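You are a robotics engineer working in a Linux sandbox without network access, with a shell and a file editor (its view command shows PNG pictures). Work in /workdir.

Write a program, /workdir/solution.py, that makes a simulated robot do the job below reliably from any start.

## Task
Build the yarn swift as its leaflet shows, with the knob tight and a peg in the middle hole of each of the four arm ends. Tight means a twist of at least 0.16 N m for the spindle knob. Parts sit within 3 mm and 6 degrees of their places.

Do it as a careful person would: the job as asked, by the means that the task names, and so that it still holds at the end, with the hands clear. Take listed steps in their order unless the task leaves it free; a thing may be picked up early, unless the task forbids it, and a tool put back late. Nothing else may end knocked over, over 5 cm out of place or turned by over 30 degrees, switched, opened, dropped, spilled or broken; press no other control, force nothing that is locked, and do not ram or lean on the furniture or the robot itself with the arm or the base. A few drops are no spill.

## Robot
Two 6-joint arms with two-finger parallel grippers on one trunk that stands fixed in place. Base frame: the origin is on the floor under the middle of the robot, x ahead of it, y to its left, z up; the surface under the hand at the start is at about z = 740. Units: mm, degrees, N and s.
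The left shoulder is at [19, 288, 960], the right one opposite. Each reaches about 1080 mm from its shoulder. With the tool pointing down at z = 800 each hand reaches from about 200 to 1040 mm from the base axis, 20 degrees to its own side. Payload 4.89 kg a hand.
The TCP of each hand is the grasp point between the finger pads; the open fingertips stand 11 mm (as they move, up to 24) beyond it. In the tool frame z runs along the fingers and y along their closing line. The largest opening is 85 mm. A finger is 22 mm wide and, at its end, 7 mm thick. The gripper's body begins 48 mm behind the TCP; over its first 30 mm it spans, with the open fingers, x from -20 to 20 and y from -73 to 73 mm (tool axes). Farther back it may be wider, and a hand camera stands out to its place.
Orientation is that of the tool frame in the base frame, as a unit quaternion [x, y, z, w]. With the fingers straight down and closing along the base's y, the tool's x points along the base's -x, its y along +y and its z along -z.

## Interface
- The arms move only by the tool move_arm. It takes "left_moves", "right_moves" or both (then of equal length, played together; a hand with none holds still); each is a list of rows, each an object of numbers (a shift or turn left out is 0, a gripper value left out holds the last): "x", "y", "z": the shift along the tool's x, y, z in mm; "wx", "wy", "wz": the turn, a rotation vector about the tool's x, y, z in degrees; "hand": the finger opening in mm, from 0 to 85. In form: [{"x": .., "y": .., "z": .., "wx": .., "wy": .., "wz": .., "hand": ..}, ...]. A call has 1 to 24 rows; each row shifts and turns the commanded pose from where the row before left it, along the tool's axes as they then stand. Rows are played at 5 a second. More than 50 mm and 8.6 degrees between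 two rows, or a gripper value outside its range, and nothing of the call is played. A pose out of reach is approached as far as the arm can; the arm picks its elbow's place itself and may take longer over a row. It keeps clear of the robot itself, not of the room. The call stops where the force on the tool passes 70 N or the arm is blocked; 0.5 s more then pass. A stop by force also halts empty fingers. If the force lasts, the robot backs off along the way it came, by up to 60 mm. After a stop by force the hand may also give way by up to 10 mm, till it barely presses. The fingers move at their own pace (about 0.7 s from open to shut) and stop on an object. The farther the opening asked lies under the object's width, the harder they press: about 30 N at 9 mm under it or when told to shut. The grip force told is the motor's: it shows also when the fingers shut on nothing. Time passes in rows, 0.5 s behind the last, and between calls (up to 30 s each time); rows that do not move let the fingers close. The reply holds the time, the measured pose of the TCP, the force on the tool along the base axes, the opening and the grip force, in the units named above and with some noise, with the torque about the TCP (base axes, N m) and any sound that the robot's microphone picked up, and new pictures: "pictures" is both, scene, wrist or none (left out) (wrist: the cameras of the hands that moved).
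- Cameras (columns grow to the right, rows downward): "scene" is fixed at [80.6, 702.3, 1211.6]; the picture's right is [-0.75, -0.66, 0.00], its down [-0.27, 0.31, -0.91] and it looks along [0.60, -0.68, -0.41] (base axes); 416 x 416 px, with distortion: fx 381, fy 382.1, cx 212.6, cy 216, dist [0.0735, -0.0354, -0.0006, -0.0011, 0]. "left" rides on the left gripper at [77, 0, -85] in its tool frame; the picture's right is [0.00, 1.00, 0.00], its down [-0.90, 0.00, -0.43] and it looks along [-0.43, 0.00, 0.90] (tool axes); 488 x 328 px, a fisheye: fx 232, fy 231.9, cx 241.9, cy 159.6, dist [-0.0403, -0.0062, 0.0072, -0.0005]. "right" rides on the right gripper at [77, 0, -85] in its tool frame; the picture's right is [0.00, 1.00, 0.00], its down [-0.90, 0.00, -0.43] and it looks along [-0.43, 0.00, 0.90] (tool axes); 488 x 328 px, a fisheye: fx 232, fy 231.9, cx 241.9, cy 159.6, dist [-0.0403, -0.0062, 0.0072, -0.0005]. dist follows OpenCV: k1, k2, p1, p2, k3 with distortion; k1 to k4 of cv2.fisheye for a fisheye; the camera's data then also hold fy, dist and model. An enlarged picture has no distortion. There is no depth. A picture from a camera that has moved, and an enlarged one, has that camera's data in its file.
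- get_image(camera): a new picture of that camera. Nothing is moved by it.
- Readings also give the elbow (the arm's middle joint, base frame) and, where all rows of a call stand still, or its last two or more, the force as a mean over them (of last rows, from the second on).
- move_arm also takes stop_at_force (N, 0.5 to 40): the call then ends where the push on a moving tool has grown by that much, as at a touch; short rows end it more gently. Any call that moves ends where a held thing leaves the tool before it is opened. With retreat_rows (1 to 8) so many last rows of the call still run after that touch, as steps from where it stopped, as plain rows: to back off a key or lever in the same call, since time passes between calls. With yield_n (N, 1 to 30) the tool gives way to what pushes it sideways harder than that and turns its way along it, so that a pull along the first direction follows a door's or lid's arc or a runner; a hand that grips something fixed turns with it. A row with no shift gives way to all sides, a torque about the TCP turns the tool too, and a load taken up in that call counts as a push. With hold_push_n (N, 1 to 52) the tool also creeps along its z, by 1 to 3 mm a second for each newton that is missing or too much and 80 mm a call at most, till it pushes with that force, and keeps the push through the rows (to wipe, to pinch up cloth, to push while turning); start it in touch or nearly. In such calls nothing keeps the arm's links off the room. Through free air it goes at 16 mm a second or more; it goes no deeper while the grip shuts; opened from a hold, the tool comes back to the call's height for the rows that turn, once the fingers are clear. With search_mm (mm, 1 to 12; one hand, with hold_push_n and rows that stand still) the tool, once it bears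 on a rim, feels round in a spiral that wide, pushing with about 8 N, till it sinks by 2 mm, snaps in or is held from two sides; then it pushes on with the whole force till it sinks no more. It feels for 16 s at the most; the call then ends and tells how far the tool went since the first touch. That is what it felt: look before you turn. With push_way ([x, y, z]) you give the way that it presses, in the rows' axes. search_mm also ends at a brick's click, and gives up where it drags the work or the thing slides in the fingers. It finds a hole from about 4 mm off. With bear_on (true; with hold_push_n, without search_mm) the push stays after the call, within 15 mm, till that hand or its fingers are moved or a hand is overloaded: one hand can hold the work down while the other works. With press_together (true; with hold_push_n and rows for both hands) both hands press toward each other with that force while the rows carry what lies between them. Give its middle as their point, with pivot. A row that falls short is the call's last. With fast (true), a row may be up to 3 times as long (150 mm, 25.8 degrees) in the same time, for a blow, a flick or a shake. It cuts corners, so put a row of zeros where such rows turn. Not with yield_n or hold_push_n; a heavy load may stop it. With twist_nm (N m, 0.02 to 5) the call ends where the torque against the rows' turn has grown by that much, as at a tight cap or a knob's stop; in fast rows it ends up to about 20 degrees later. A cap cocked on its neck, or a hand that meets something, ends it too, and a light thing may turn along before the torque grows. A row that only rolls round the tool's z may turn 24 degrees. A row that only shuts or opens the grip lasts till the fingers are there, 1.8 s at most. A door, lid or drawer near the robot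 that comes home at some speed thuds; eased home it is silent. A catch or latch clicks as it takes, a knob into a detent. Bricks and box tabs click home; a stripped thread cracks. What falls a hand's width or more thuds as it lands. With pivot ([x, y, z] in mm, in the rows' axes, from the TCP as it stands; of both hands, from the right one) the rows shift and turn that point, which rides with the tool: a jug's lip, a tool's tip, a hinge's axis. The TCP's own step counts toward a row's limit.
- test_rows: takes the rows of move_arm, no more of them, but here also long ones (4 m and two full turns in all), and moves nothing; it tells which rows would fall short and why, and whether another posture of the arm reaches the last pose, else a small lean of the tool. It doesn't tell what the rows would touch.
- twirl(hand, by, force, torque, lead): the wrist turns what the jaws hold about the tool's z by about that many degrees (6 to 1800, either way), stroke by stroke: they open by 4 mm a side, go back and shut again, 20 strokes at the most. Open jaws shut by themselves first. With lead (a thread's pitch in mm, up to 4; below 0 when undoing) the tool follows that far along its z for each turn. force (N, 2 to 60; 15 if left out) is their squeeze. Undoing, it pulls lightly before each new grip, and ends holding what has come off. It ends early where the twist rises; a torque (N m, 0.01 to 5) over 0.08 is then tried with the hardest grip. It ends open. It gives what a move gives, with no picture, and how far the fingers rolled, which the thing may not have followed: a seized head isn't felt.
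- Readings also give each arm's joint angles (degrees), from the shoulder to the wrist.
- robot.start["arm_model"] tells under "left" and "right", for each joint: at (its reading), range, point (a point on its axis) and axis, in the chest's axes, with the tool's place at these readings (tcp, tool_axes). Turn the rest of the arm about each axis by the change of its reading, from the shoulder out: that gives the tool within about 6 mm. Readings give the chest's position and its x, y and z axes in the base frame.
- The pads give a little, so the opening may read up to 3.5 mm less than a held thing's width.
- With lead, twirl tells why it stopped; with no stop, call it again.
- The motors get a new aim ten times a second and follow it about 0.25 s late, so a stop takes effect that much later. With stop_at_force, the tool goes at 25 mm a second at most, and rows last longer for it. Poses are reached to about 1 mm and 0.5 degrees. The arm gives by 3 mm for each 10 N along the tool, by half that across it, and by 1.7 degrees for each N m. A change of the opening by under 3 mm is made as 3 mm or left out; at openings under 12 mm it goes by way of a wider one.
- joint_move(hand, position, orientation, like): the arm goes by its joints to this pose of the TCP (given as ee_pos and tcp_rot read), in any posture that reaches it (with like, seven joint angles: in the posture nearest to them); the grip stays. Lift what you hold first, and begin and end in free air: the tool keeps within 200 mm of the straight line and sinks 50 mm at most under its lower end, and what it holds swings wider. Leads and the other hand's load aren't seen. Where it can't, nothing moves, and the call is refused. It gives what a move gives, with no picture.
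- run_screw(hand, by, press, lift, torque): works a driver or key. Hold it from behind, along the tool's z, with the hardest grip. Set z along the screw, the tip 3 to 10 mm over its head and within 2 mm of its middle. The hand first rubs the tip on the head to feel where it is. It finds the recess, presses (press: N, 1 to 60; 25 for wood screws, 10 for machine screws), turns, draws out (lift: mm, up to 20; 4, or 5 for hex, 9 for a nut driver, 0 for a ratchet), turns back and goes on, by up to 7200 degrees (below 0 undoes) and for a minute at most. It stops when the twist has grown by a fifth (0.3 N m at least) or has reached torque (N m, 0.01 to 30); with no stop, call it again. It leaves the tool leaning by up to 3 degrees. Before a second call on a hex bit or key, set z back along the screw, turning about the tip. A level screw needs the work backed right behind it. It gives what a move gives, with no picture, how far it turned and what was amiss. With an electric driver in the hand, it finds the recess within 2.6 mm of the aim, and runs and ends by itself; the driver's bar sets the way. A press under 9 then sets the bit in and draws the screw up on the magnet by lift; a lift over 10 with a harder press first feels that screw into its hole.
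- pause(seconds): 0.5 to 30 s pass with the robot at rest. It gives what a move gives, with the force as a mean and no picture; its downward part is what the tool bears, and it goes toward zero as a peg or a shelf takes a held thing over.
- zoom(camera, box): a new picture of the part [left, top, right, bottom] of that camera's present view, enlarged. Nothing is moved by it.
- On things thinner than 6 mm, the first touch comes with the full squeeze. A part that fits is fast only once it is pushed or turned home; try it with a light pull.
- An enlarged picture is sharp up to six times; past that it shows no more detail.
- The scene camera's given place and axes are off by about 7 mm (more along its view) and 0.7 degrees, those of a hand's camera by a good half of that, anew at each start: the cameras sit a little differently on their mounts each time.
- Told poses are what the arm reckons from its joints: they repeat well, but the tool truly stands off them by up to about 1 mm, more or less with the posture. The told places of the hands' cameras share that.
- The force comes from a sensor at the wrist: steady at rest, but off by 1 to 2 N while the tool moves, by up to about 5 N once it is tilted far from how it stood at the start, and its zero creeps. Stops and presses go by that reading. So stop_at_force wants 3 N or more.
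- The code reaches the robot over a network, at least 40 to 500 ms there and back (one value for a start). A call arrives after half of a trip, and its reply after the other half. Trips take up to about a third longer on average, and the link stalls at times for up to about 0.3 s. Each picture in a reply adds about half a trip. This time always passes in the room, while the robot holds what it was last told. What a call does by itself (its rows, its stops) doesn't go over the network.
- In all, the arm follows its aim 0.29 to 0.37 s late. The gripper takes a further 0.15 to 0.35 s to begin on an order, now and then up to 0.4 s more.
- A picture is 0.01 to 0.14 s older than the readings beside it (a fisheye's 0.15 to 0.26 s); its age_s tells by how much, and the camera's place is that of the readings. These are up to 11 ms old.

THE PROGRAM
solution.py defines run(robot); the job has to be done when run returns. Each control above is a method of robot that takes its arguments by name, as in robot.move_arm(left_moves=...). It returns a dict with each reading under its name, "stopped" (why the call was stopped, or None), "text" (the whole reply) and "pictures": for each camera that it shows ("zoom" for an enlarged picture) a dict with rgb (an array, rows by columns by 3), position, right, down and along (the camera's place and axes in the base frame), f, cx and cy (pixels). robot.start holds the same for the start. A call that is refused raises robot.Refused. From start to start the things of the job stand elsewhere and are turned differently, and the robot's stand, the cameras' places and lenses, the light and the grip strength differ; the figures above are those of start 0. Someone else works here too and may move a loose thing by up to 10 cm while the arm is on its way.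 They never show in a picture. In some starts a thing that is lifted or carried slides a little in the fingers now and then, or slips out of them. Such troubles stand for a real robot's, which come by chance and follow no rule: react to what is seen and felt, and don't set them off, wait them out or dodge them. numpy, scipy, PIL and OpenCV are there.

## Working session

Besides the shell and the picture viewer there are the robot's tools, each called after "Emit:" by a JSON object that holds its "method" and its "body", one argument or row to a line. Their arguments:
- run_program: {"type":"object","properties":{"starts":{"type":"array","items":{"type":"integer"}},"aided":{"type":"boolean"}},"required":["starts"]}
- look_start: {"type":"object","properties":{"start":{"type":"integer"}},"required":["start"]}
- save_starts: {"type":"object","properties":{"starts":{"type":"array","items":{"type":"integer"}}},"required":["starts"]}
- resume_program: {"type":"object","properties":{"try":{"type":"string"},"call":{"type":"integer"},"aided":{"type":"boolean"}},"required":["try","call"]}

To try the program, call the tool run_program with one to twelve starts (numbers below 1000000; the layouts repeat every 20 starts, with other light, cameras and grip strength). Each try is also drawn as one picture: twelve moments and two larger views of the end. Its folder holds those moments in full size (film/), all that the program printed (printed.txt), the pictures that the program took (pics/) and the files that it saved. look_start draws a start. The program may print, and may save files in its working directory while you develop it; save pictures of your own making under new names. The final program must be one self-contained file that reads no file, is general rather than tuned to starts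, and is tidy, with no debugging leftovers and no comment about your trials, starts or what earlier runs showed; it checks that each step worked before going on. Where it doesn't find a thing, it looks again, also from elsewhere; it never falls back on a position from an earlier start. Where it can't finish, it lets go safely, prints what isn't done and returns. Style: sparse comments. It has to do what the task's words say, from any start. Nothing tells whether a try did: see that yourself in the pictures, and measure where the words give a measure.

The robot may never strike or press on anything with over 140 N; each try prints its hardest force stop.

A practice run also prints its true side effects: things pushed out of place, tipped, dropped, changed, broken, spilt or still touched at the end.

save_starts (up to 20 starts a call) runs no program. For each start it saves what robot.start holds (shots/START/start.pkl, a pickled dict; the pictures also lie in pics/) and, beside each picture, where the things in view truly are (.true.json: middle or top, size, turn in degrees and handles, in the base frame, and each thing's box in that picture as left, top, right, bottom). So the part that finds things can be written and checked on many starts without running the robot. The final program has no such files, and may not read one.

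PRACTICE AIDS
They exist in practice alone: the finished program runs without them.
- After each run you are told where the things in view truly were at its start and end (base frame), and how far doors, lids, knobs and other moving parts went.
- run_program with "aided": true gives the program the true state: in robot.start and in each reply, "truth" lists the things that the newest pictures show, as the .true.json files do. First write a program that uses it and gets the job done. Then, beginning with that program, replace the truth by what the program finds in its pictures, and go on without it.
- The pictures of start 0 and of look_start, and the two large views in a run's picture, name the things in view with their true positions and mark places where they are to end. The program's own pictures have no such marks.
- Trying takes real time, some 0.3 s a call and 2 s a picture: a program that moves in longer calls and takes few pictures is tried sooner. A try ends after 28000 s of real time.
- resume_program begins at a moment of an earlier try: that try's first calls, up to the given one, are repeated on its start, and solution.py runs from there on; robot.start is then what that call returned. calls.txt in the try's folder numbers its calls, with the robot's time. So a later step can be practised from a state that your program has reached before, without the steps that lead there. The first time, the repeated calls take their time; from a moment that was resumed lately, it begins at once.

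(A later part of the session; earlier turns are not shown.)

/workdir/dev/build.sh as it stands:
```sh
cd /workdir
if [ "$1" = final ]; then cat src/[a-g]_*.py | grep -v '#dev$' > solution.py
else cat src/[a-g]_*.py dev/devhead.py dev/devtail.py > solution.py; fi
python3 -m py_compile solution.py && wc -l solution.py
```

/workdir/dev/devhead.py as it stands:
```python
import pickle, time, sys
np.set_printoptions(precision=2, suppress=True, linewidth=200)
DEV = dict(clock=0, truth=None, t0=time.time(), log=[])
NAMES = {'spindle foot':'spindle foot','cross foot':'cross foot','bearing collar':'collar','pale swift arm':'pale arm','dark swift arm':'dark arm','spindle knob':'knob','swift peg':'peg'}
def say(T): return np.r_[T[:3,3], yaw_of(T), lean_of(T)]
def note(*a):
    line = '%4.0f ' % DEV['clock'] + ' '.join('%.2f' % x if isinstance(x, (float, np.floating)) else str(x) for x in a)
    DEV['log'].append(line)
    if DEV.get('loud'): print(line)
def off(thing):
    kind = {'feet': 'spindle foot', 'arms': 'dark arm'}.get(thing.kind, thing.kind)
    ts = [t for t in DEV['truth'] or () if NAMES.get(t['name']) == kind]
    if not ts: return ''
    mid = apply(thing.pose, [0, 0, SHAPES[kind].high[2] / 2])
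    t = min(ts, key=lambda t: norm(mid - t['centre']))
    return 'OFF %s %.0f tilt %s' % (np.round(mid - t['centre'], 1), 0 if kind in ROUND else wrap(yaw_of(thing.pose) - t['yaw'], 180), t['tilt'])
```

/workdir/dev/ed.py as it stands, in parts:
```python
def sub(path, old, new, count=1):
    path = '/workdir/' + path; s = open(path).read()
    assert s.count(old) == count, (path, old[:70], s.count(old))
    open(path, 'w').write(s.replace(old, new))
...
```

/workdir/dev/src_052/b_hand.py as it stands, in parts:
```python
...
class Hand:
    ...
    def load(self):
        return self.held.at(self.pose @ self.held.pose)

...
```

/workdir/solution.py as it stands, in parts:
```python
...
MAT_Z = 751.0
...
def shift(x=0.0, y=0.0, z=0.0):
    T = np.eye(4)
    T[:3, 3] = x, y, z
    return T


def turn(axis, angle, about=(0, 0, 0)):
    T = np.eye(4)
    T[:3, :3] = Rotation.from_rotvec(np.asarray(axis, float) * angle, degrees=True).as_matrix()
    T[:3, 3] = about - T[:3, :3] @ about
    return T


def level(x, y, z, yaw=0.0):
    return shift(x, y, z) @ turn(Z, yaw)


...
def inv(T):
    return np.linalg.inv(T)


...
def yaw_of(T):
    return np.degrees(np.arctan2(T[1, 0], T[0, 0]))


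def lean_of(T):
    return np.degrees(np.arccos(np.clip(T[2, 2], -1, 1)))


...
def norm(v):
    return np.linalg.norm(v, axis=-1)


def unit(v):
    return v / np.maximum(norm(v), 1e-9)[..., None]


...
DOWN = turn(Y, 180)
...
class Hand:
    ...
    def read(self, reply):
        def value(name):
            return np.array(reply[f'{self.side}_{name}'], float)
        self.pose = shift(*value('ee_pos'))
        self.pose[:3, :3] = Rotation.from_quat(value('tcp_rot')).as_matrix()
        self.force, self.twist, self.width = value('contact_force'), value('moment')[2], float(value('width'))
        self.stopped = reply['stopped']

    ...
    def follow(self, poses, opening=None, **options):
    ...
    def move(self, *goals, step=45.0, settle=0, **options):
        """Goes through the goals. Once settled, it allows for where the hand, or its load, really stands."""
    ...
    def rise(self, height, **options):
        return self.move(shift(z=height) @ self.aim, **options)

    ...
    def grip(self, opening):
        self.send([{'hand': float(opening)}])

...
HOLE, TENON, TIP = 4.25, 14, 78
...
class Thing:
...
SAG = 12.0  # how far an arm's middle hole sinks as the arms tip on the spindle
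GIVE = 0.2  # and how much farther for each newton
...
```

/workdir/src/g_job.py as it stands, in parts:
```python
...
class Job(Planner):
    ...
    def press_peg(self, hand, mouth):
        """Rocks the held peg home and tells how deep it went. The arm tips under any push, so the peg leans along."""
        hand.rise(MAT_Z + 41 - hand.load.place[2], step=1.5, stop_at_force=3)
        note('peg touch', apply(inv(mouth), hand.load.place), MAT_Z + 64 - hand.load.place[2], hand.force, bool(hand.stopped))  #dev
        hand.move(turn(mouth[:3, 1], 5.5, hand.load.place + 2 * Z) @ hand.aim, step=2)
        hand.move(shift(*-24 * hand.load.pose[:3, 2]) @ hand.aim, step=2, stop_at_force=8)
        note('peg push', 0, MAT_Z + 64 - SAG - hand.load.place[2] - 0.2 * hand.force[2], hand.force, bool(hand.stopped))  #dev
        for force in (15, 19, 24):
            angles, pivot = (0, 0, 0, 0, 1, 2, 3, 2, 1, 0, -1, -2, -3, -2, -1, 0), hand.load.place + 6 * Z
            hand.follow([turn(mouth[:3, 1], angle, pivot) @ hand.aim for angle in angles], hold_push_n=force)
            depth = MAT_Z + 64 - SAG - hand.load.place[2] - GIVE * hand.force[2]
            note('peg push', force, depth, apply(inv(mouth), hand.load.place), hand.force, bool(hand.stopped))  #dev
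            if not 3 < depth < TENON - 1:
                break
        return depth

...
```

Emit:
{"method": "run_program", "body": {
  "starts": [130,131,132,133,134,135,136,137,138,139]
}}

```text
start 130: the program ran to its end; ended at 719 s after 510 calls; force stops 0; side effects: none; picture: runs/052_start130/film.png
truly, at the start (base frame, mm): spindle foot middle [715.0, -30.0, 790.0], turned -94.0 degrees; cross foot middle [711.0, 299.0, 760.0], turned -104.0 degrees; bearing collar middle [573.0, 268.0, 766.0], turned 87.0 degrees; pale swift arm middle [519.0, 190.0, 759.0], turned -89.0 degrees; dark swift arm middle [590.0, -193.0, 759.0], turned -89.0 degrees; swift peg middle [686.0, -271.0, 810.0], turned -89.0 degrees; swift peg middle [688.0, -331.0, 810.0], turned -89.0 degrees; swift peg middle [746.0, -269.0, 810.0], turned -89.0 degrees; swift peg middle [748.0, -329.0, 810.0], turned -89.0 degrees; spindle knob middle [669.0, -196.0, 764.0], turned -89.0 degrees; swift board middle [659.0, 3.0, 753.0], turned -89.0 degrees; swift leaflet middle [969.0, 131.0, 873.0], turned -89.0 degrees; yellow baby jumper middle [972.0, -259.0, 769.0], its own corners (two of the hem, then the upper outer ends) [[931.0, -188.0, 746.0], [1038.0, -369.0, 749.0], [1023.0, -229.0, 748.0], [1015.0, -231.0, 745.0]], the middle of its top edge [1009.0, -202.0, 759.0], 21% lying open
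truly, at the end (base frame, mm): spindle foot middle [643.0, 103.0, 790.0], turned -63.0 degrees; cross foot middle [643.0, 103.0, 760.0], turned -153.0 degrees; bearing collar middle [643.0, 103.0, 784.0], turned 73.0 degrees; pale swift arm middle [643.0, 104.0, 807.0], turned 116.0 degrees; dark swift arm middle [643.0, 103.0, 807.0], turned 26.0 degrees; swift peg middle [579.0, 231.0, 859.0], turned 72.0 degrees; swift peg middle [771.0, 167.0, 859.0], turned 161.0 degrees; swift peg middle [514.0, 40.0, 859.0], turned -64.0 degrees; swift peg middle [706.0, -24.0, 859.0], turned 161.0 degrees; spindle knob middle [643.0, 103.0, 830.0], turned -56.0 degrees
Mishap: the spindle foot is not where it should be
The swift is built.

start 131: the program ran to its end; ended at 756 s after 491 calls; force stops 0; side effects: none; picture: runs/052_start131/film.png
truly, at the start (base frame, mm): spindle foot middle [802.0, 38.0, 790.0], turned 70.0 degrees; cross foot middle [760.0, 346.0, 760.0], turned -104.0 degrees; bearing collar middle [660.0, 318.0, 766.0], turned -74.0 degrees; pale swift arm middle [575.0, 250.0, 759.0], turned -90.0 degrees; dark swift arm middle [636.0, -135.0, 759.0], turned -90.0 degrees; swift peg middle [730.0, -215.0, 810.0], turned -90.0 degrees; swift peg middle [730.0, -275.0, 810.0], turned -90.0 degrees; swift peg middle [790.0, -215.0, 810.0], turned -90.0 degrees; swift peg middle [790.0, -275.0, 810.0], turned -90.0 degrees; spindle knob middle [718.0, -162.0, 764.0], turned 136.0 degrees; swift board middle [710.0, 60.0, 753.0], turned -90.0 degrees
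truly, at the end (base frame, mm): spindle foot middle [695.0, 46.0, 790.0], turned 125.0 degrees; cross foot middle [695.0, 46.0, 760.0], turned -145.0 degrees; bearing collar middle [695.0, 46.0, 784.0], turned -74.0 degrees; pale swift arm middle [695.0, 46.0, 807.0], turned 125.0 degrees; dark swift arm middle [695.0, 46.0, 807.0], turned 35.0 degrees; swift peg middle [812.0, 128.0, 859.0], turned 80.0 degrees; swift peg middle [613.0, 163.0, 859.0], turned 65.0 degrees; swift peg middle [578.0, -37.0, 859.0], turned -70.0 degrees; swift peg middle [777.0, -71.0, 859.0], turned 169.0 degrees; spindle knob middle [695.0, 46.0, 830.0], turned 149.0 degrees
The swift is built.

start 132: the program ran to its end; ended at 727 s after 479 calls; force stops 0; side effects: none; picture: runs/052_start132/film.png
truly, at the start (base frame, mm): spindle foot middle [798.0, 50.0, 790.0], turned -45.0 degrees; cross foot middle [801.0, 348.0, 760.0], turned -75.0 degrees; bearing collar middle [707.0, 336.0, 766.0], turned -59.0 degrees; pale swift arm middle [613.0, 240.0, 759.0], turned -90.0 degrees; dark swift arm middle [675.0, -145.0, 759.0], turned -90.0 degrees; swift peg middle [769.0, -225.0, 810.0], turned -90.0 degrees; swift peg middle [769.0, -285.0, 810.0], turned -90.0 degrees; swift peg middle [829.0, -225.0, 810.0], turned -90.0 degrees; swift peg middle [829.0, -285.0, 810.0], turned -90.0 degrees; spindle knob middle [724.0, -97.0, 764.0], turned -166.0 degrees; swift board middle [748.0, 50.0, 753.0], turned -90.0 degrees
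truly, at the end (base frame, mm): spindle foot middle [717.0, 65.0, 790.0], turned -50.0 degrees; cross foot middle [717.0, 64.0, 760.0], turned -140.0 degrees; bearing collar middle [717.0, 65.0, 784.0], turned -39.0 degrees; pale swift arm middle [717.0, 65.0, 807.0], turned 130.0 degrees; dark swift arm middle [717.0, 65.0, 807.0], turned -140.0 degrees; swift peg middle [827.0, 156.0, 859.0], turned 85.0 degrees; swift peg middle [808.0, -46.0, 859.0], turned 84.0 degrees; swift peg middle [608.0, -27.0, 859.0], turned -66.0 degrees; swift peg middle [626.0, 174.0, 859.0], turned 84.0 degrees; spindle knob middle [717.0, 65.0, 830.0], turned -136.0 degrees
The swift is built.

start 133: the program ran to its end; ended at 769 s after 531 calls; force stops 0; side effects: none; picture: runs/052_start133/film.png
truly, at the start (base frame, mm): spindle foot middle [716.0, 84.0, 790.0], turned -98.0 degrees; cross foot middle [642.0, 216.0, 760.0], turned -91.0 degrees; bearing collar middle [585.0, 277.0, 766.0], turned -85.0 degrees; pale swift arm middle [470.0, 154.0, 759.0], turned -91.0 degrees; dark swift arm middle [524.0, -232.0, 759.0], turned -91.0 degrees; swift peg middle [616.0, -314.0, 810.0], turned -91.0 degrees; swift peg middle [615.0, -374.0, 810.0], turned -91.0 degrees; swift peg middle [676.0, -315.0, 810.0], turned -91.0 degrees; swift peg middle [675.0, -375.0, 810.0], turned -91.0 degrees; spindle knob middle [587.0, -217.0, 764.0], turned 13.0 degrees; swift leaflet middle [916.0, 130.0, 873.0], turned -89.0 degrees; swift board middle [602.0, -39.0, 753.0], turned -91.0 degrees; yellow baby jumper middle [922.0, -309.0, 769.0], its own corners (two of the hem, then the upper outer ends) [[881.0, -238.0, 746.0], [988.0, -419.0, 749.0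], [973.0, -279.0, 748.0], [965.0, -281.0, 745.0]], the middle of its top edge [959.0, -252.0, 759.0], 21% lying open; finishing basket middle [925.0, -325.0, 780.0], turned -90.0 degrees
truly, at the end (base frame, mm): spindle foot middle [586.0, -19.0, 790.0], turned -49.0 degrees; cross foot middle [586.0, -19.0, 760.0], turned -139.0 degrees; bearing collar middle [586.0, -19.0, 784.0], turned -86.0 degrees; pale swift arm middle [586.0, -19.0, 807.0], turned -47.0 degrees; dark swift arm middle [586.0, -19.0, 807.0], turned -137.0 degrees; swift peg middle [481.0, -116.0, 859.0], turned -92.0 degrees; swift peg middle [691.0, 78.0, 859.0], turned -63.0 degrees; swift peg middle [489.0, 86.0, 859.0], turned -93.0 degrees; swift peg middle [683.0, -123.0, 859.0], turned -92.0 degrees; spindle knob middle [586.0, -19.0, 830.0], turned 34.0 degrees
Mishap: the dark arm slipped out of the fingers
Mishap: the collar is not where it should be
The swift is built.

start 134: the program ran to its end; ended at 1041 s after 551 calls; force stops 0; side effects: none; picture: runs/052_start134/film.png
truly, at the start (base frame, mm): spindle foot middle [911.0, 19.0, 790.0], turned -86.0 degrees; cross foot middle [843.0, 315.0, 760.0], turned 80.0 degrees; bearing collar middle [740.0, 322.0, 766.0], turned -89.0 degrees; pale swift arm middle [629.0, 295.0, 759.0], turned -89.0 degrees; dark swift arm middle [695.0, -90.0, 759.0], turned -89.0 degrees; swift peg middle [790.0, -168.0, 810.0], turned -89.0 degrees; swift peg middle [790.0, -228.0, 810.0], turned -89.0 degrees; swift peg middle [850.0, -168.0, 810.0], turned -89.0 degrees; swift peg middle [850.0, -228.0, 810.0], turned -89.0 degrees; spindle knob middle [774.0, -94.0, 764.0], turned -89.0 degrees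; swift board middle [766.0, 106.0, 753.0], turned -89.0 degrees
truly, at the end (base frame, mm): spindle foot middle [735.0, 67.0, 790.0], turned -49.0 degrees; cross foot middle [735.0, 67.0, 760.0], turned 41.0 degrees; bearing collar middle [735.0, 67.0, 784.0], turned -94.0 degrees; pale swift arm middle [735.0, 67.0, 807.0], turned 130.0 degrees; dark swift arm middle [735.0, 67.0, 807.0], turned -140.0 degrees; swift peg middle [844.0, 159.0, 859.0], turned 85.0 degrees; swift peg middle [828.0, -43.0, 859.0], turned 70.0 degrees; swift peg middle [627.0, -26.0, 859.0], turned -64.0 degrees; swift peg middle [643.0, 175.0, 859.0], turned 85.0 degrees; spindle knob middle [735.0, 67.0, 830.0], turned 167.0 degrees
Mishap: the knob slipped out of the fingers
The swift is built.

start 135: the program ran to its end; ended at 723 s after 521 calls; force stops 0; side effects: none; picture: runs/052_start135/film.png
truly, at the start (base frame, mm): spindle foot middle [755.0, 170.0, 790.0], turned -43.0 degrees; cross foot middle [731.0, 424.0, 760.0], turned -88.0 degrees; bearing collar middle [652.0, 366.0, 766.0], turned 103.0 degrees; pale swift arm middle [564.0, 353.0, 759.0], turned -88.0 degrees; dark swift arm middle [638.0, -29.0, 759.0], turned -88.0 degrees; swift peg middle [735.0, -106.0, 810.0], turned -88.0 degrees; swift peg middle [737.0, -166.0, 810.0], turned -88.0 degrees; swift peg middle [795.0, -104.0, 810.0], turned -88.0 degrees; swift peg middle [797.0, -164.0, 810.0], turned -88.0 degrees; spindle knob middle [717.0, -32.0, 764.0], turned -88.0 degrees; swift board middle [705.0, 168.0, 753.0], turned -88.0 degrees
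truly, at the end (base frame, mm): spindle foot middle [676.0, 123.0, 790.0], turned -59.0 degrees; cross foot middle [676.0, 123.0, 760.0], turned -149.0 degrees; bearing collar middle [676.0, 123.0, 784.0], turned 87.0 degrees; pale swift arm middle [676.0, 123.0, 807.0], turned 121.0 degrees; dark swift arm middle [676.0, 123.0, 807.0], turned -149.0 degrees; swift peg middle [799.0, 197.0, 859.0], turned 76.0 degrees; swift peg middle [602.0, 246.0, 859.0], turned 61.0 degrees; swift peg middle [554.0, 50.0, 859.0], turned -75.0 degrees; swift peg middle [749.0, 1.0, 859.0], turned 167.0 degrees; spindle knob middle [676.0, 123.0, 830.0], turned -68.0 degrees
Mishap: the collar is not where it should be
The swift is built.

start 136: the program ran to its end; ended at 824 s after 483 calls; force stops 0; side effects: none; picture: runs/052_start136/film.png
truly, at the start (base frame, mm): spindle foot middle [703.0, 18.0, 790.0], turned -70.0 degrees; cross foot middle [656.0, 354.0, 760.0], turned -93.0 degrees; bearing collar middle [779.0, 295.0, 766.0], turned -140.0 degrees; pale swift arm middle [521.0, 234.0, 759.0], turned -89.0 degrees; dark swift arm middle [588.0, -150.0, 759.0], turned -89.0 degrees; swift peg middle [684.0, -229.0, 810.0], turned -89.0 degrees; swift peg middle [684.0, -289.0, 810.0], turned -89.0 degrees; swift peg middle [744.0, -228.0, 810.0], turned -89.0 degrees; swift peg middle [744.0, -288.0, 810.0], turned -89.0 degrees; spindle knob middle [664.0, -173.0, 764.0], turned -74.0 degrees; swift leaflet middle [952.0, 202.0, 873.0], turned -90.0 degrees; swift board middle [659.0, 46.0, 753.0], turned -89.0 degrees
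truly, at the end (base frame, mm): spindle foot middle [643.0, 127.0, 790.0], turned -149.0 degrees; cross foot middle [643.0, 127.0, 760.0], turned -59.0 degrees; bearing collar middle [643.0, 127.0, 784.0], turned -163.0 degrees; pale swift arm middle [643.0, 127.0, 807.0], turned 31.0 degrees; dark swift arm middle [643.0, 127.0, 807.0], turned 121.0 degrees; swift peg middle [569.0, 250.0, 859.0], turned 61.0 degrees; swift peg middle [767.0, 200.0, 859.0], turned 165.0 degrees; swift peg middle [520.0, 54.0, 860.0], turned -59.0 degrees; swift peg middle [716.0, 5.0, 859.0], turned 166.0 degrees; spindle knob middle [643.0, 127.0, 830.0], turned -52.0 degrees
The swift is built.

start 137: the program ran to its end; ended at 756 s after 481 calls; force stops 0; side effects: none; picture: runs/052_start137/film.png
truly, at the start (base frame, mm): spindle foot middle [774.0, -12.0, 790.0], turned 101.0 degrees; cross foot middle [770.0, 269.0, 760.0], turned 110.0 degrees; bearing collar middle [634.0, 315.0, 766.0], turned -177.0 degrees; pale swift arm middle [514.0, 198.0, 759.0], turned -90.0 degrees; dark swift arm middle [578.0, -186.0, 759.0], turned -90.0 degrees; swift peg middle [672.0, -266.0, 810.0], turned -90.0 degrees; swift peg middle [673.0, -326.0, 810.0], turned -90.0 degrees; swift peg middle [732.0, -265.0, 810.0], turned -90.0 degrees; swift peg middle [733.0, -325.0, 810.0], turned -90.0 degrees; spindle knob middle [657.0, -191.0, 764.0], turned -90.0 degrees; swift board middle [650.0, 9.0, 753.0], turned -90.0 degrees; yellow baby jumper middle [972.0, -259.0, 769.0], its own corners (two of the hem, then the upper outer ends) [[931.0, -188.0, 746.0], [1038.0, -370.0, 749.0], [1023.0, -230.0, 748.0], [1015.0, -231.0, 745.0]], the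 middle of its top edge [1009.0, -202.0, 759.0], 21% lying open
truly, at the end (base frame, mm): spindle foot middle [630.0, 135.0, 790.0], turned 119.0 degrees; cross foot middle [630.0, 135.0, 760.0], turned 29.0 degrees; bearing collar middle [630.0, 135.0, 784.0], turned 174.0 degrees; pale swift arm middle [630.0, 135.0, 807.0], turned 119.0 degrees; dark swift arm middle [630.0, 135.0, 807.0], turned -151.0 degrees; swift peg middle [561.0, 261.0, 859.0], turned 59.0 degrees; swift peg middle [756.0, 203.0, 859.0], turned 164.0 degrees; swift peg middle [504.0, 67.0, 859.0], turned -62.0 degrees; swift peg middle [698.0, 10.0, 859.0], turned 163.0 degrees; spindle knob middle [630.0, 135.0, 830.0], turned -67.0 degrees
The swift is built.

start 138: the program ran to its end; ended at 870 s after 505 calls; force stops 0; side effects: none; picture: runs/052_start138/film.png
truly, at the start (base frame, mm): spindle foot middle [724.0, 83.0, 790.0], turned -120.0 degrees; cross foot middle [690.0, 365.0, 760.0], turned -91.0 degrees; bearing collar middle [758.0, 366.0, 766.0], turned 41.0 degrees; pale swift arm middle [518.0, 304.0, 759.0], turned -91.0 degrees; dark swift arm middle [570.0, -82.0, 759.0], turned -91.0 degrees; swift peg middle [663.0, -164.0, 810.0], turned -91.0 degrees; swift peg middle [661.0, -224.0, 810.0], turned -91.0 degrees; swift peg middle [723.0, -166.0, 810.0], turned -91.0 degrees; swift peg middle [721.0, -226.0, 810.0], turned -91.0 degrees; spindle knob middle [661.0, -106.0, 764.0], turned -81.0 degrees; swift board middle [649.0, 111.0, 753.0], turned -91.0 degrees; swift leaflet middle [979.0, 254.0, 873.0], turned -89.0 degrees; yellow baby jumper middle [972.0, -159.0, 769.0], its own corners (two of the hem, then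 the upper outer ends) [[931.0, -88.0, 746.0], [1038.0, -270.0, 749.0], [1023.0, -130.0, 748.0], [1015.0, -131.0, 745.0]], the middle of its top edge [1009.0, -102.0, 759.0], 21% lying open; finishing basket middle [975.0, -175.0, 780.0], turned -90.0 degrees
truly, at the end (base frame, mm): spindle foot middle [631.0, 114.0, 790.0], turned -58.0 degrees; cross foot middle [631.0, 114.0, 760.0], turned -148.0 degrees; bearing collar middle [631.0, 114.0, 784.0], turned 11.0 degrees; pale swift arm middle [631.0, 114.0, 807.0], turned -57.0 degrees; dark swift arm middle [631.0, 114.0, 807.0], turned -147.0 degrees; swift peg middle [512.0, 35.0, 861.0], turned -102.0 degrees; swift peg middle [553.0, 233.0, 860.0], turned -13.0 degrees; swift peg middle [751.0, 192.0, 859.0], turned -56.0 degrees; swift peg middle [709.0, -5.0, 859.0], turned -101.0 degrees; spindle knob middle [631.0, 114.0, 830.0], turned -58.0 degrees
The swift is built.

start 139: the program ran to its end; ended at 823 s after 500 calls; force stops 0; side effects: none; picture: runs/052_start139/film.png
truly, at the start (base frame, mm): spindle foot middle [670.0, 169.0, 790.0], turned -100.0 degrees; cross foot middle [618.0, 389.0, 760.0], turned -19.0 degrees; bearing collar middle [507.0, 261.0, 766.0], turned 25.0 degrees; pale swift arm middle [440.0, 77.0, 759.0], turned -88.0 degrees; dark swift arm middle [531.0, -152.0, 759.0], turned -88.0 degrees; swift peg middle [627.0, -229.0, 810.0], turned -88.0 degrees; swift peg middle [629.0, -289.0, 810.0], turned -88.0 degrees; swift peg middle [687.0, -227.0, 810.0], turned -88.0 degrees; swift peg middle [689.0, -287.0, 810.0], turned -88.0 degrees; spindle knob middle [590.0, -154.0, 764.0], turned -54.0 degrees; swift board middle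 [599.0, 45.0, 753.0], turned -88.0 degrees; swift leaflet middle [909.0, 197.0, 873.0], turned -93.0 degrees; yellow baby jumper middle [922.0, -209.0, 769.0], its own corners (two of the hem, then the upper outer ends) [[881.0, -138.0, 746.0], [988.0, -320.0, 749.0], [973.0, -180.0, 748.0], [965.0, -181.0, 745.0]], the middle of its top edge [959.0, -152.0, 759.0], 21% lying open; finishing basket middle [925.0, -225.0, 780.0], turned -90.0 degrees
truly, at the end (base frame, mm): spindle foot middle [581.0, 171.0, 790.0], turned -65.0 degrees; cross foot middle [581.0, 171.0, 760.0], turned 25.0 degrees; bearing collar middle [581.0, 171.0, 784.0], turned -32.0 degrees; pale swift arm middle [581.0, 171.0, 807.0], turned 116.0 degrees; dark swift arm middle [581.0, 171.0, 807.0], turned -154.0 degrees; swift peg middle [519.0, 299.0, 859.0], turned 161.0 degrees; swift peg middle [710.0, 233.0, 859.0], turned 160.0 degrees; swift peg middle [453.0, 109.0, 859.0], turned -50.0 degrees; swift peg middle [642.0, 42.0, 859.0], turned 161.0 degrees; spindle knob middle [581.0, 171.0, 830.0], turned -38.0 degrees
Mishap: the spindle foot is not where it should be
The swift is built.
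```

```bash
cd /workdir && ls runs/052_start138/pics | tail -4; python3 - <<'EOF'
import json,glob,re
import numpy as np
fs=sorted(glob.glob('/workdir/runs/052_start138/pics/*.json'))
print(len(fs)); print(json.load(open(fs[-1])).keys())
for f in fs[-52:]:
    d=json.load(open(f)); p=np.array(d['position']); a=np.array(d['along']); t=(815-p[2])/a[2]
    print(f.split('/')[-1], np.round(p), np.round(p+a*t)[:2])
EOF
awk '$1>=395' runs/052_start138/calls.txt | awk '{printf "%s:%s:%s ", $1,$2,substr($4,1,1)}'
```

```text
541_zoom.json
541_zoom.png
551_zoom.json
551_zoom.png
143
dict_keys(['position', 'right', 'down', 'along', 'f', 'cx', 'cy', 'age_s'])
213_zoom.json [614.  90. 956.] [672. 130.]
222_zoom.json [615.  89. 984.] [684. 138.]
223_zoom.json [615.  89. 984.] [683. 138.]
227_zoom.json [607. -52. 946.] [649. -98.]
229_zoom.json [608. -50. 900.] [636. -80.]
234_zoom.json [560. 107. 957.] [620.  77.]
235_zoom.json [560. 107. 957.] [620.  77.]
238_zoom.json [579. 147. 957.] [640. 118.]
239_zoom.json [579. 147. 957.] [640. 118.]
240_zoom.json [579. 147. 957.] [640. 118.]
249_zoom.json [ 573.  147. 1006.] [660. 108.]
251_zoom.json [ 568.  114. 1000.] [658. 114.]
252_zoom.json [ 568.  114. 1000.] [658. 114.]
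429_zoom.json [703. 137. 999.] [621. 110.]
430_zoom.json [703. 137. 999.] [621. 110.]
434_zoom.json [ 608. -219.  997.] [ 670. -159.]
436_zoom.json [ 608. -219.  952.] [ 655. -173.]
441_zoom.json [ 471.  -46. 1000.] [544.   5.]
442_zoom.json [ 471.  -46. 1000.] [544.   5.]
444_zoom.json [446.  -8. 999.] [520.  42.]
445_zoom.json [446.  -8. 999.] [520.  43.]
446_zoom.json [446.  -8. 999.] [520.  42.]
457_zoom.json [ 446.   -7. 1032.] [533.  49.]
459_zoom.json [ 605. -278.  997.] [ 667. -219.]
461_zoom.json [ 606. -278.  953.] [ 653. -233.]
468_zoom.json [559. 146. 998.] [512. 218.]
469_zoom.json [559. 146. 998.] [512. 218.]
471_zoom.json [596. 170. 999.] [549. 243.]
472_zoom.json [596. 170. 999.] [549. 243.]
473_zoom.json [596. 170. 999.] [549. 243.]
483_zoom.json [ 596.  170. 1034.] [537. 256.]
485_zoom.json [ 672. -171.  998.] [ 731. -235.]
488_zoom.json [ 670. -171.  952.] [ 714. -219.]
493_zoom.json [633.  31. 999.] [678. -43.]
494_zoom.json [633.  31. 999.] [678. -43.]
496_zoom.json [670.  56. 999.] [715. -18.]
497_zoom.json [670.  56. 999.] [715. -18.]
498_zoom.json [670.  56. 999.] [715. -18.]
507_zoom.json [632.  35. 996.] [685. -46.]
508_zoom.json [632.  35. 996.] [685. -46.]
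510_zoom.json [668.  59. 997.] [721. -22.]
511_zoom.json [668.  59. 997.] [721. -22.]
513_zoom.json [668.  59. 996.] [721. -22.]
523_zoom.json [ 669.   57. 1034.] [728. -32.]
527_zoom.json [ 643. -165.  994.] [ 730. -168.]
529_zoom.json [ 645. -163.  950.] [ 711. -165.]
536_zoom.json [712. 113. 999.] [788. 163.]
537_zoom.json [712. 113. 999.] [788. 163.]
539_zoom.json [687. 150. 998.] [762. 200.]
540_zoom.json [687. 150. 998.] [763. 201.]
541_zoom.json [687. 150. 998.] [763. 200.]
551_zoom.json [ 688.  150. 1025.] [771. 206.]
395:659.6:m 396:662.9:m 397:663.2:z 398:663.7:z 399:665.8:m 400:666.0:z 401:666.5:z 402:667.1:z 403:669.0:m 404:670.1:m 405:674.2:m 406:676.5:m 407:678.7:m 408:682.8:m 409:685.7:m 410:687.2:m 411:689.1:m 412:689.5:z 413:693.4:m 414:693.7:z 415:697.0:m 416:697.3:z 417:700.1:m 418:701.8:m 419:703.3:m 420:709.0:m 421:710.5:m 422:710.9:z 423:711.3:z 424:713.4:m 425:713.6:z 426:714.1:z 427:714.7:z 428:716.6:m 429:717.7:m 430:721.6:m 431:723.9:m 432:726.2:m 433:730.2:m 434:733.4:m 435:734.9:m 436:736.7:m 437:737.0:z 438:742.9:m 439:743.2:z 440:746.5:m 441:746.8:z 442:749.7:m 443:751.4:m 444:752.9:m 445:758.3:m 446:758.7:z 447:759.1:z 448:761.2:m 449:761.5:z 450:761.9:z 451:762.5:z 452:764.4:m 453:765.5:m 454:768.3:m 455:770.6:m 456:772.7:m 457:776.8:m 458:780.3:m 459:782.6:m 460:782.9:z 461:783.4:z 462:785.4:m 463:785.7:z 464:786.2:z 465:786.8:z 466:788.6:m 467:789.7:m 468:793.8:m 469:796.1:m 470:798.8:m 471:803.0:m 472:806.1:m 473:807.4:m 474:809.2:m 475:809.6:z 476:812.8:m 477:814.3:m 478:819.0:m 479:819.4:z 480:822.6:m 481:822.9:z 482:825.8:m 483:827.6:m 484:829.1:m 485:835.0:m 486:836.8:m 487:837.2:z 488:837.7:z 489:839.7:m 490:840.0:z 491:840.5:z 492:841.1:z 493:842.9:m 494:844.0:m 495:847.8:m 496:850.2:m 497:852.5:m 498:856.6:m 499:859.5:m 500:861.7:m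 501:863.6:m 502:863.9:z 503:865.4:m 504:866.7:m 505:870.0:m 
```

View /workdir/runs/052_start138/film.png

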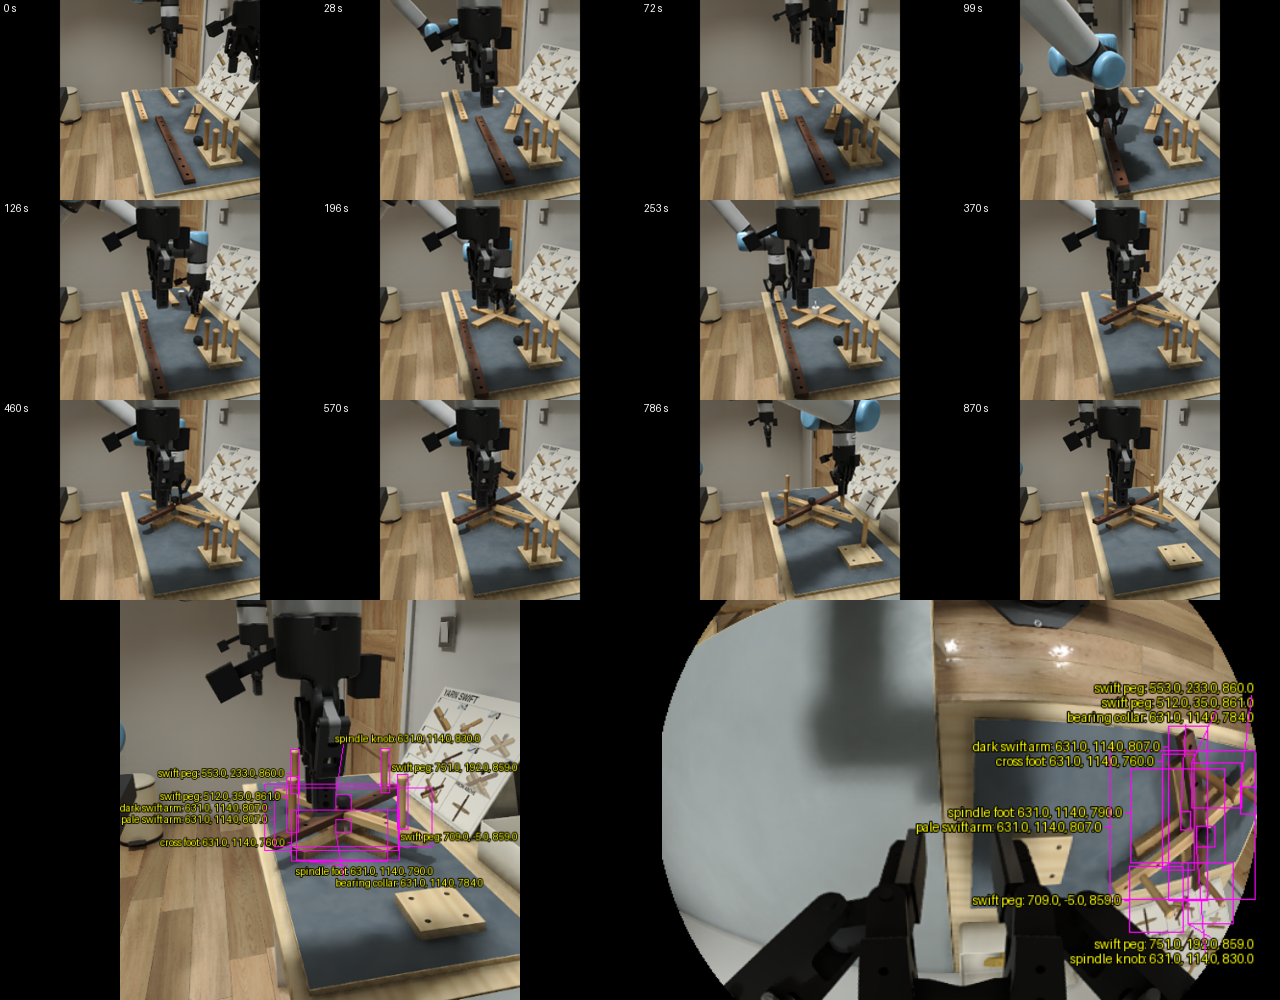

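```bash
cd /workdir && sh dev/build.sh final && cat >> solution.py <<'EOF'


def run(robot):
    np.set_printoptions(precision=2, suppress=True)
    start = robot.pause(seconds=.5)
    start['pictures'] = {s: robot.get_image(camera=s)['pictures'][s] for s in ('left', 'right')}
    robot.start = start
    hand = Hand(robot, 'right')
    hand.held = Thing('peg', DOWN @ shift(z=-79))
    def tell(tag):
        ts = robot.get_image(camera='right')['truth']
        peg = min((t for t in ts if t['name'] == 'swift peg'), key=lambda t: norm(np.subtract(t['centre'], (512, 35, 850))))
        print(tag, 'tip', hand.load.place, 'depth %.1f' % (MAT_Z + 64 - SAG - hand.load.place[2] - GIVE * hand.force[2]), 'F', hand.force, 'lean %.1f' % lean_of(hand.load.pose), 'peg', peg['centre'], peg['tilt'],
              [(t['name'][:4], t['tilt'], t['centre'][2]) for t in ts if 'arm' in t['name'] or 'spindle foot' in t['name']])
    tell('resumed')
    axis = np.cross(Z, unit(np.array([512 - 631, 35 - 114, 0.])))
    for force in (19, 19, 24):
        angles, pivot = (0, 0, 0, 0, 1, 2, 3, 2, 1, 0, -1, -2, -3, -2, -1, 0), hand.load.place + 6 * Z
        hand.follow([turn(axis, angle, pivot) @ hand.aim for angle in angles], hold_push_n=force)
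        tell('rock %d' % force)
    depth = MAT_Z + 64 - SAG - hand.load.place[2] - GIVE * hand.force[2]
    hand.move(level(510, 33.7, MAT_Z + 63.5 - depth, yaw_of(hand.load.pose)) @ inv(hand.held.pose), step=2, settle=2)
    tell('level')
    hand.held = None
    hand.grip(30)
    hand.rise(70, step=25, settle=2)
    hand.held = Thing('peg', DOWN @ shift(z=-79))
    tell('free')
EOF
```

```text
1617 solution.py
```

Emit:
{"method": "resume_program", "body": {
  "try": "052_start138",
  "call": 408,
  "aided": true
}}

```text
start 138: the program ran to its end; ended at 707 s after 15 calls; force stops 0; side effects: none; picture: runs/053_start138/film.png
truly, at the start (base frame, mm): spindle foot middle [724.0, 83.0, 790.0], turned -120.0 degrees; cross foot middle [690.0, 365.0, 760.0], turned -91.0 degrees; bearing collar middle [758.0, 366.0, 766.0], turned 41.0 degrees; pale swift arm middle [518.0, 304.0, 759.0], turned -91.0 degrees; dark swift arm middle [570.0, -82.0, 759.0], turned -91.0 degrees; swift peg middle [663.0, -164.0, 810.0], turned -91.0 degrees; swift peg middle [661.0, -224.0, 810.0], turned -91.0 degrees; swift peg middle [723.0, -166.0, 810.0], turned -91.0 degrees; swift peg middle [721.0, -226.0, 810.0], turned -91.0 degrees; spindle knob middle [661.0, -106.0, 764.0], turned -81.0 degrees; swift board middle [649.0, 111.0, 753.0], turned -91.0 degrees; swift leaflet middle [979.0, 254.0, 873.0], turned -89.0 degrees; yellow baby jumper middle [972.0, -159.0, 769.0], its own corners (two of the hem, then the upper outer ends) [[931.0, -88.0, 746.0], [1038.0, -270.0, 749.0], [1023.0, -130.0, 748.0], [1015.0, -131.0, 745.0]], the middle of its top edge [1009.0, -102.0, 759.0], 21% lying open; finishing basket middle [975.0,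 -175.0, 780.0], turned -90.0 degrees
truly, at the end (base frame, mm): spindle foot middle [632.0, 114.0, 790.0], turned -59.0 degrees; cross foot middle [632.0, 114.0, 760.0], turned -148.0 degrees; bearing collar middle [632.0, 114.0, 784.0], turned 10.0 degrees; pale swift arm middle [633.0, 114.0, 807.0], turned -57.0 degrees; dark swift arm middle [633.0, 114.0, 808.0], turned -147.0 degrees; swift peg middle [511.0, 35.0, 851.0], turned -102.0 degrees; swift peg middle [661.0, -224.0, 810.0], turned -91.0 degrees; swift peg middle [723.0, -166.0, 810.0], turned -91.0 degrees; swift peg middle [721.0, -226.0, 810.0], turned -91.0 degrees; spindle knob middle [632.0, 114.0, 830.0], turned -58.0 degrees; swift board middle [649.0, 111.0, 753.0], turned -91.0 degrees
resumed tip [512.72  36.48 789.04] depth 11.6 F [-1.6 -1.7 11.7] lean 6.1 peg [508.0, 33.0, 845.0] 4 [('spin', 0, 790.0), ('pale', 3, 807.0), ('dark', 7, 808.0)]
rock 19 tip [513.33  36.89 784.35] depth 15.4 F [-2.6 -1.7 16.3] lean 6.1 peg [508.0, 33.0, 841.0] 5 [('spin', 1, 790.0), ('pale', 3, 807.0), ('dark', 7, 808.0)]
rock 19 tip [513.32  36.78 783.92] depth 15.8 F [-1.3 -1.6 16.2] lean 5.9 peg [508.0, 33.0, 841.0] 5 [('spin', 1, 790.0), ('pale', 3, 807.0), ('dark', 7, 808.0)]
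rock 24 tip [513.83  37.69 781.44] depth 17.3 F [-3.9 -2.6 21.4] lean 6.1 peg [508.0, 33.0, 840.0] 5 [('spin', 1, 790.0), ('pale', 3, 807.0), ('dark', 8, 808.0)]
level tip [512.27  35.19 790.72] depth 11.4 F [1.1 0.3 4.6] lean 1.2 peg [511.0, 35.0, 850.0] 1 [('spin', 0, 790.0), ('pale', 1, 807.0), ('dark', 4, 808.0)]
free tip [508.88  33.61 858.  ] depth -55.1 F [ 0.4 -0.4  0.3] lean 0.3 peg [511.0, 35.0, 851.0] 1 [('spin', 0, 790.0), ('pale', 0, 807.0), ('dark', 4, 808.0)]
```

```bash
cd /workdir && cat > /tmp/e3.py <<'EOF'
exec(open('/workdir/dev/ed.py').read())
sub('src/g_job.py', '''        for force in (15, 19, 24):
''', '''        depth = 0
        for force in (15, 19, 19, 24):
''')
sub('src/g_job.py', "            depth = MAT_Z + 64 - SAG - hand.load.place[2] - GIVE * hand.force[2]\n", "            before, depth = depth, MAT_Z + 64 - SAG - hand.load.place[2] - GIVE * hand.force[2]\n")
sub('src/g_job.py', "            if not 3 < depth < TENON - 1:\n", "            if depth < 3 or TENON - 1 < depth < before + 1:\n")
EOF
python3 /tmp/e3.py && sh dev/build.sh final && python3 dev/undef.py; awk 'length>120' solution.py; grep -n "note(\|truth" solution.py; cp solution.py dev/final_054.py; rm -rf dev/src_054; cp -r src dev/src_054; sed -n '/def press_peg/,/def set_pegs/p' solution.py
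```

```text
1618 solution.py
undefined set()
attrs set()
unused {'_', 'run'}
    def press_peg(self, hand, mouth):
        """Rocks the held peg home and tells how deep it went. The arm tips under any push, so the peg leans along."""
        hand.rise(MAT_Z + 41 - hand.load.place[2], step=1.5, stop_at_force=3)
        hand.move(turn(mouth[:3, 1], 5.5, hand.load.place + 2 * Z) @ hand.aim, step=2)
        hand.move(shift(*-24 * hand.load.pose[:3, 2]) @ hand.aim, step=2, stop_at_force=8)
        depth = 0
        for force in (15, 19, 19, 24):
            angles, pivot = (0, 0, 0, 0, 1, 2, 3, 2, 1, 0, -1, -2, -3, -2, -1, 0), hand.load.place + 6 * Z
            hand.follow([turn(mouth[:3, 1], angle, pivot) @ hand.aim for angle in angles], hold_push_n=force)
            before, depth = depth, MAT_Z + 64 - SAG - hand.load.place[2] - GIVE * hand.force[2]
            if depth < 3 or TENON - 1 < depth < before + 1:
                break
        return depth

    def set_peg(self, hand, goal):
        end = min(self.empty(), key=lambda end: norm((self.hole(end) - goal)[:3, 3]))
        facing = inv(self.hole(end)) @ goal
        for _ in range(4):
            mouth = self.find_hole(hand, end, shift(z=TENON + 20) @ self.hole(end) @ facing @ inv(hand.held.pose))
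            if not self.measure_load(hand):
                raise Trouble('the peg has slid too far in the fingers')
            tool = level(*mouth[:3, 3], yaw_of(hand.load.pose)) @ inv(hand.held.pose)
            hand.arrive(shift(z=5) @ tool)
            unloaded = hand.force[2]
            depth = self.press_peg(hand, mouth)
            if depth > TENON - 3:
                break
            hand.move(shift(z=16) @ tool, step=3, settle=3)
            if hand.force[2] < unloaded - 1.2:
                # it does not come out again: the swift hangs on it
                break
        else:
            raise Trouble('a peg would not go into its hole')
        hand.move(shift(z=MAT_Z + 63.5 - depth - (tool @ hand.held.pose)[2, 3]) @ tool, step=2, settle=2)
        self.release(hand, 'peg')
        if not self.sees(hand, self.peg_in(end), self.things(), 3):
            raise Trouble('a peg did not stay in its hole')
        self.filled.append(end)
        if depth <= TENON - 3:
            self.stuck.append(TENON - depth)

    def set_pegs(self):
```

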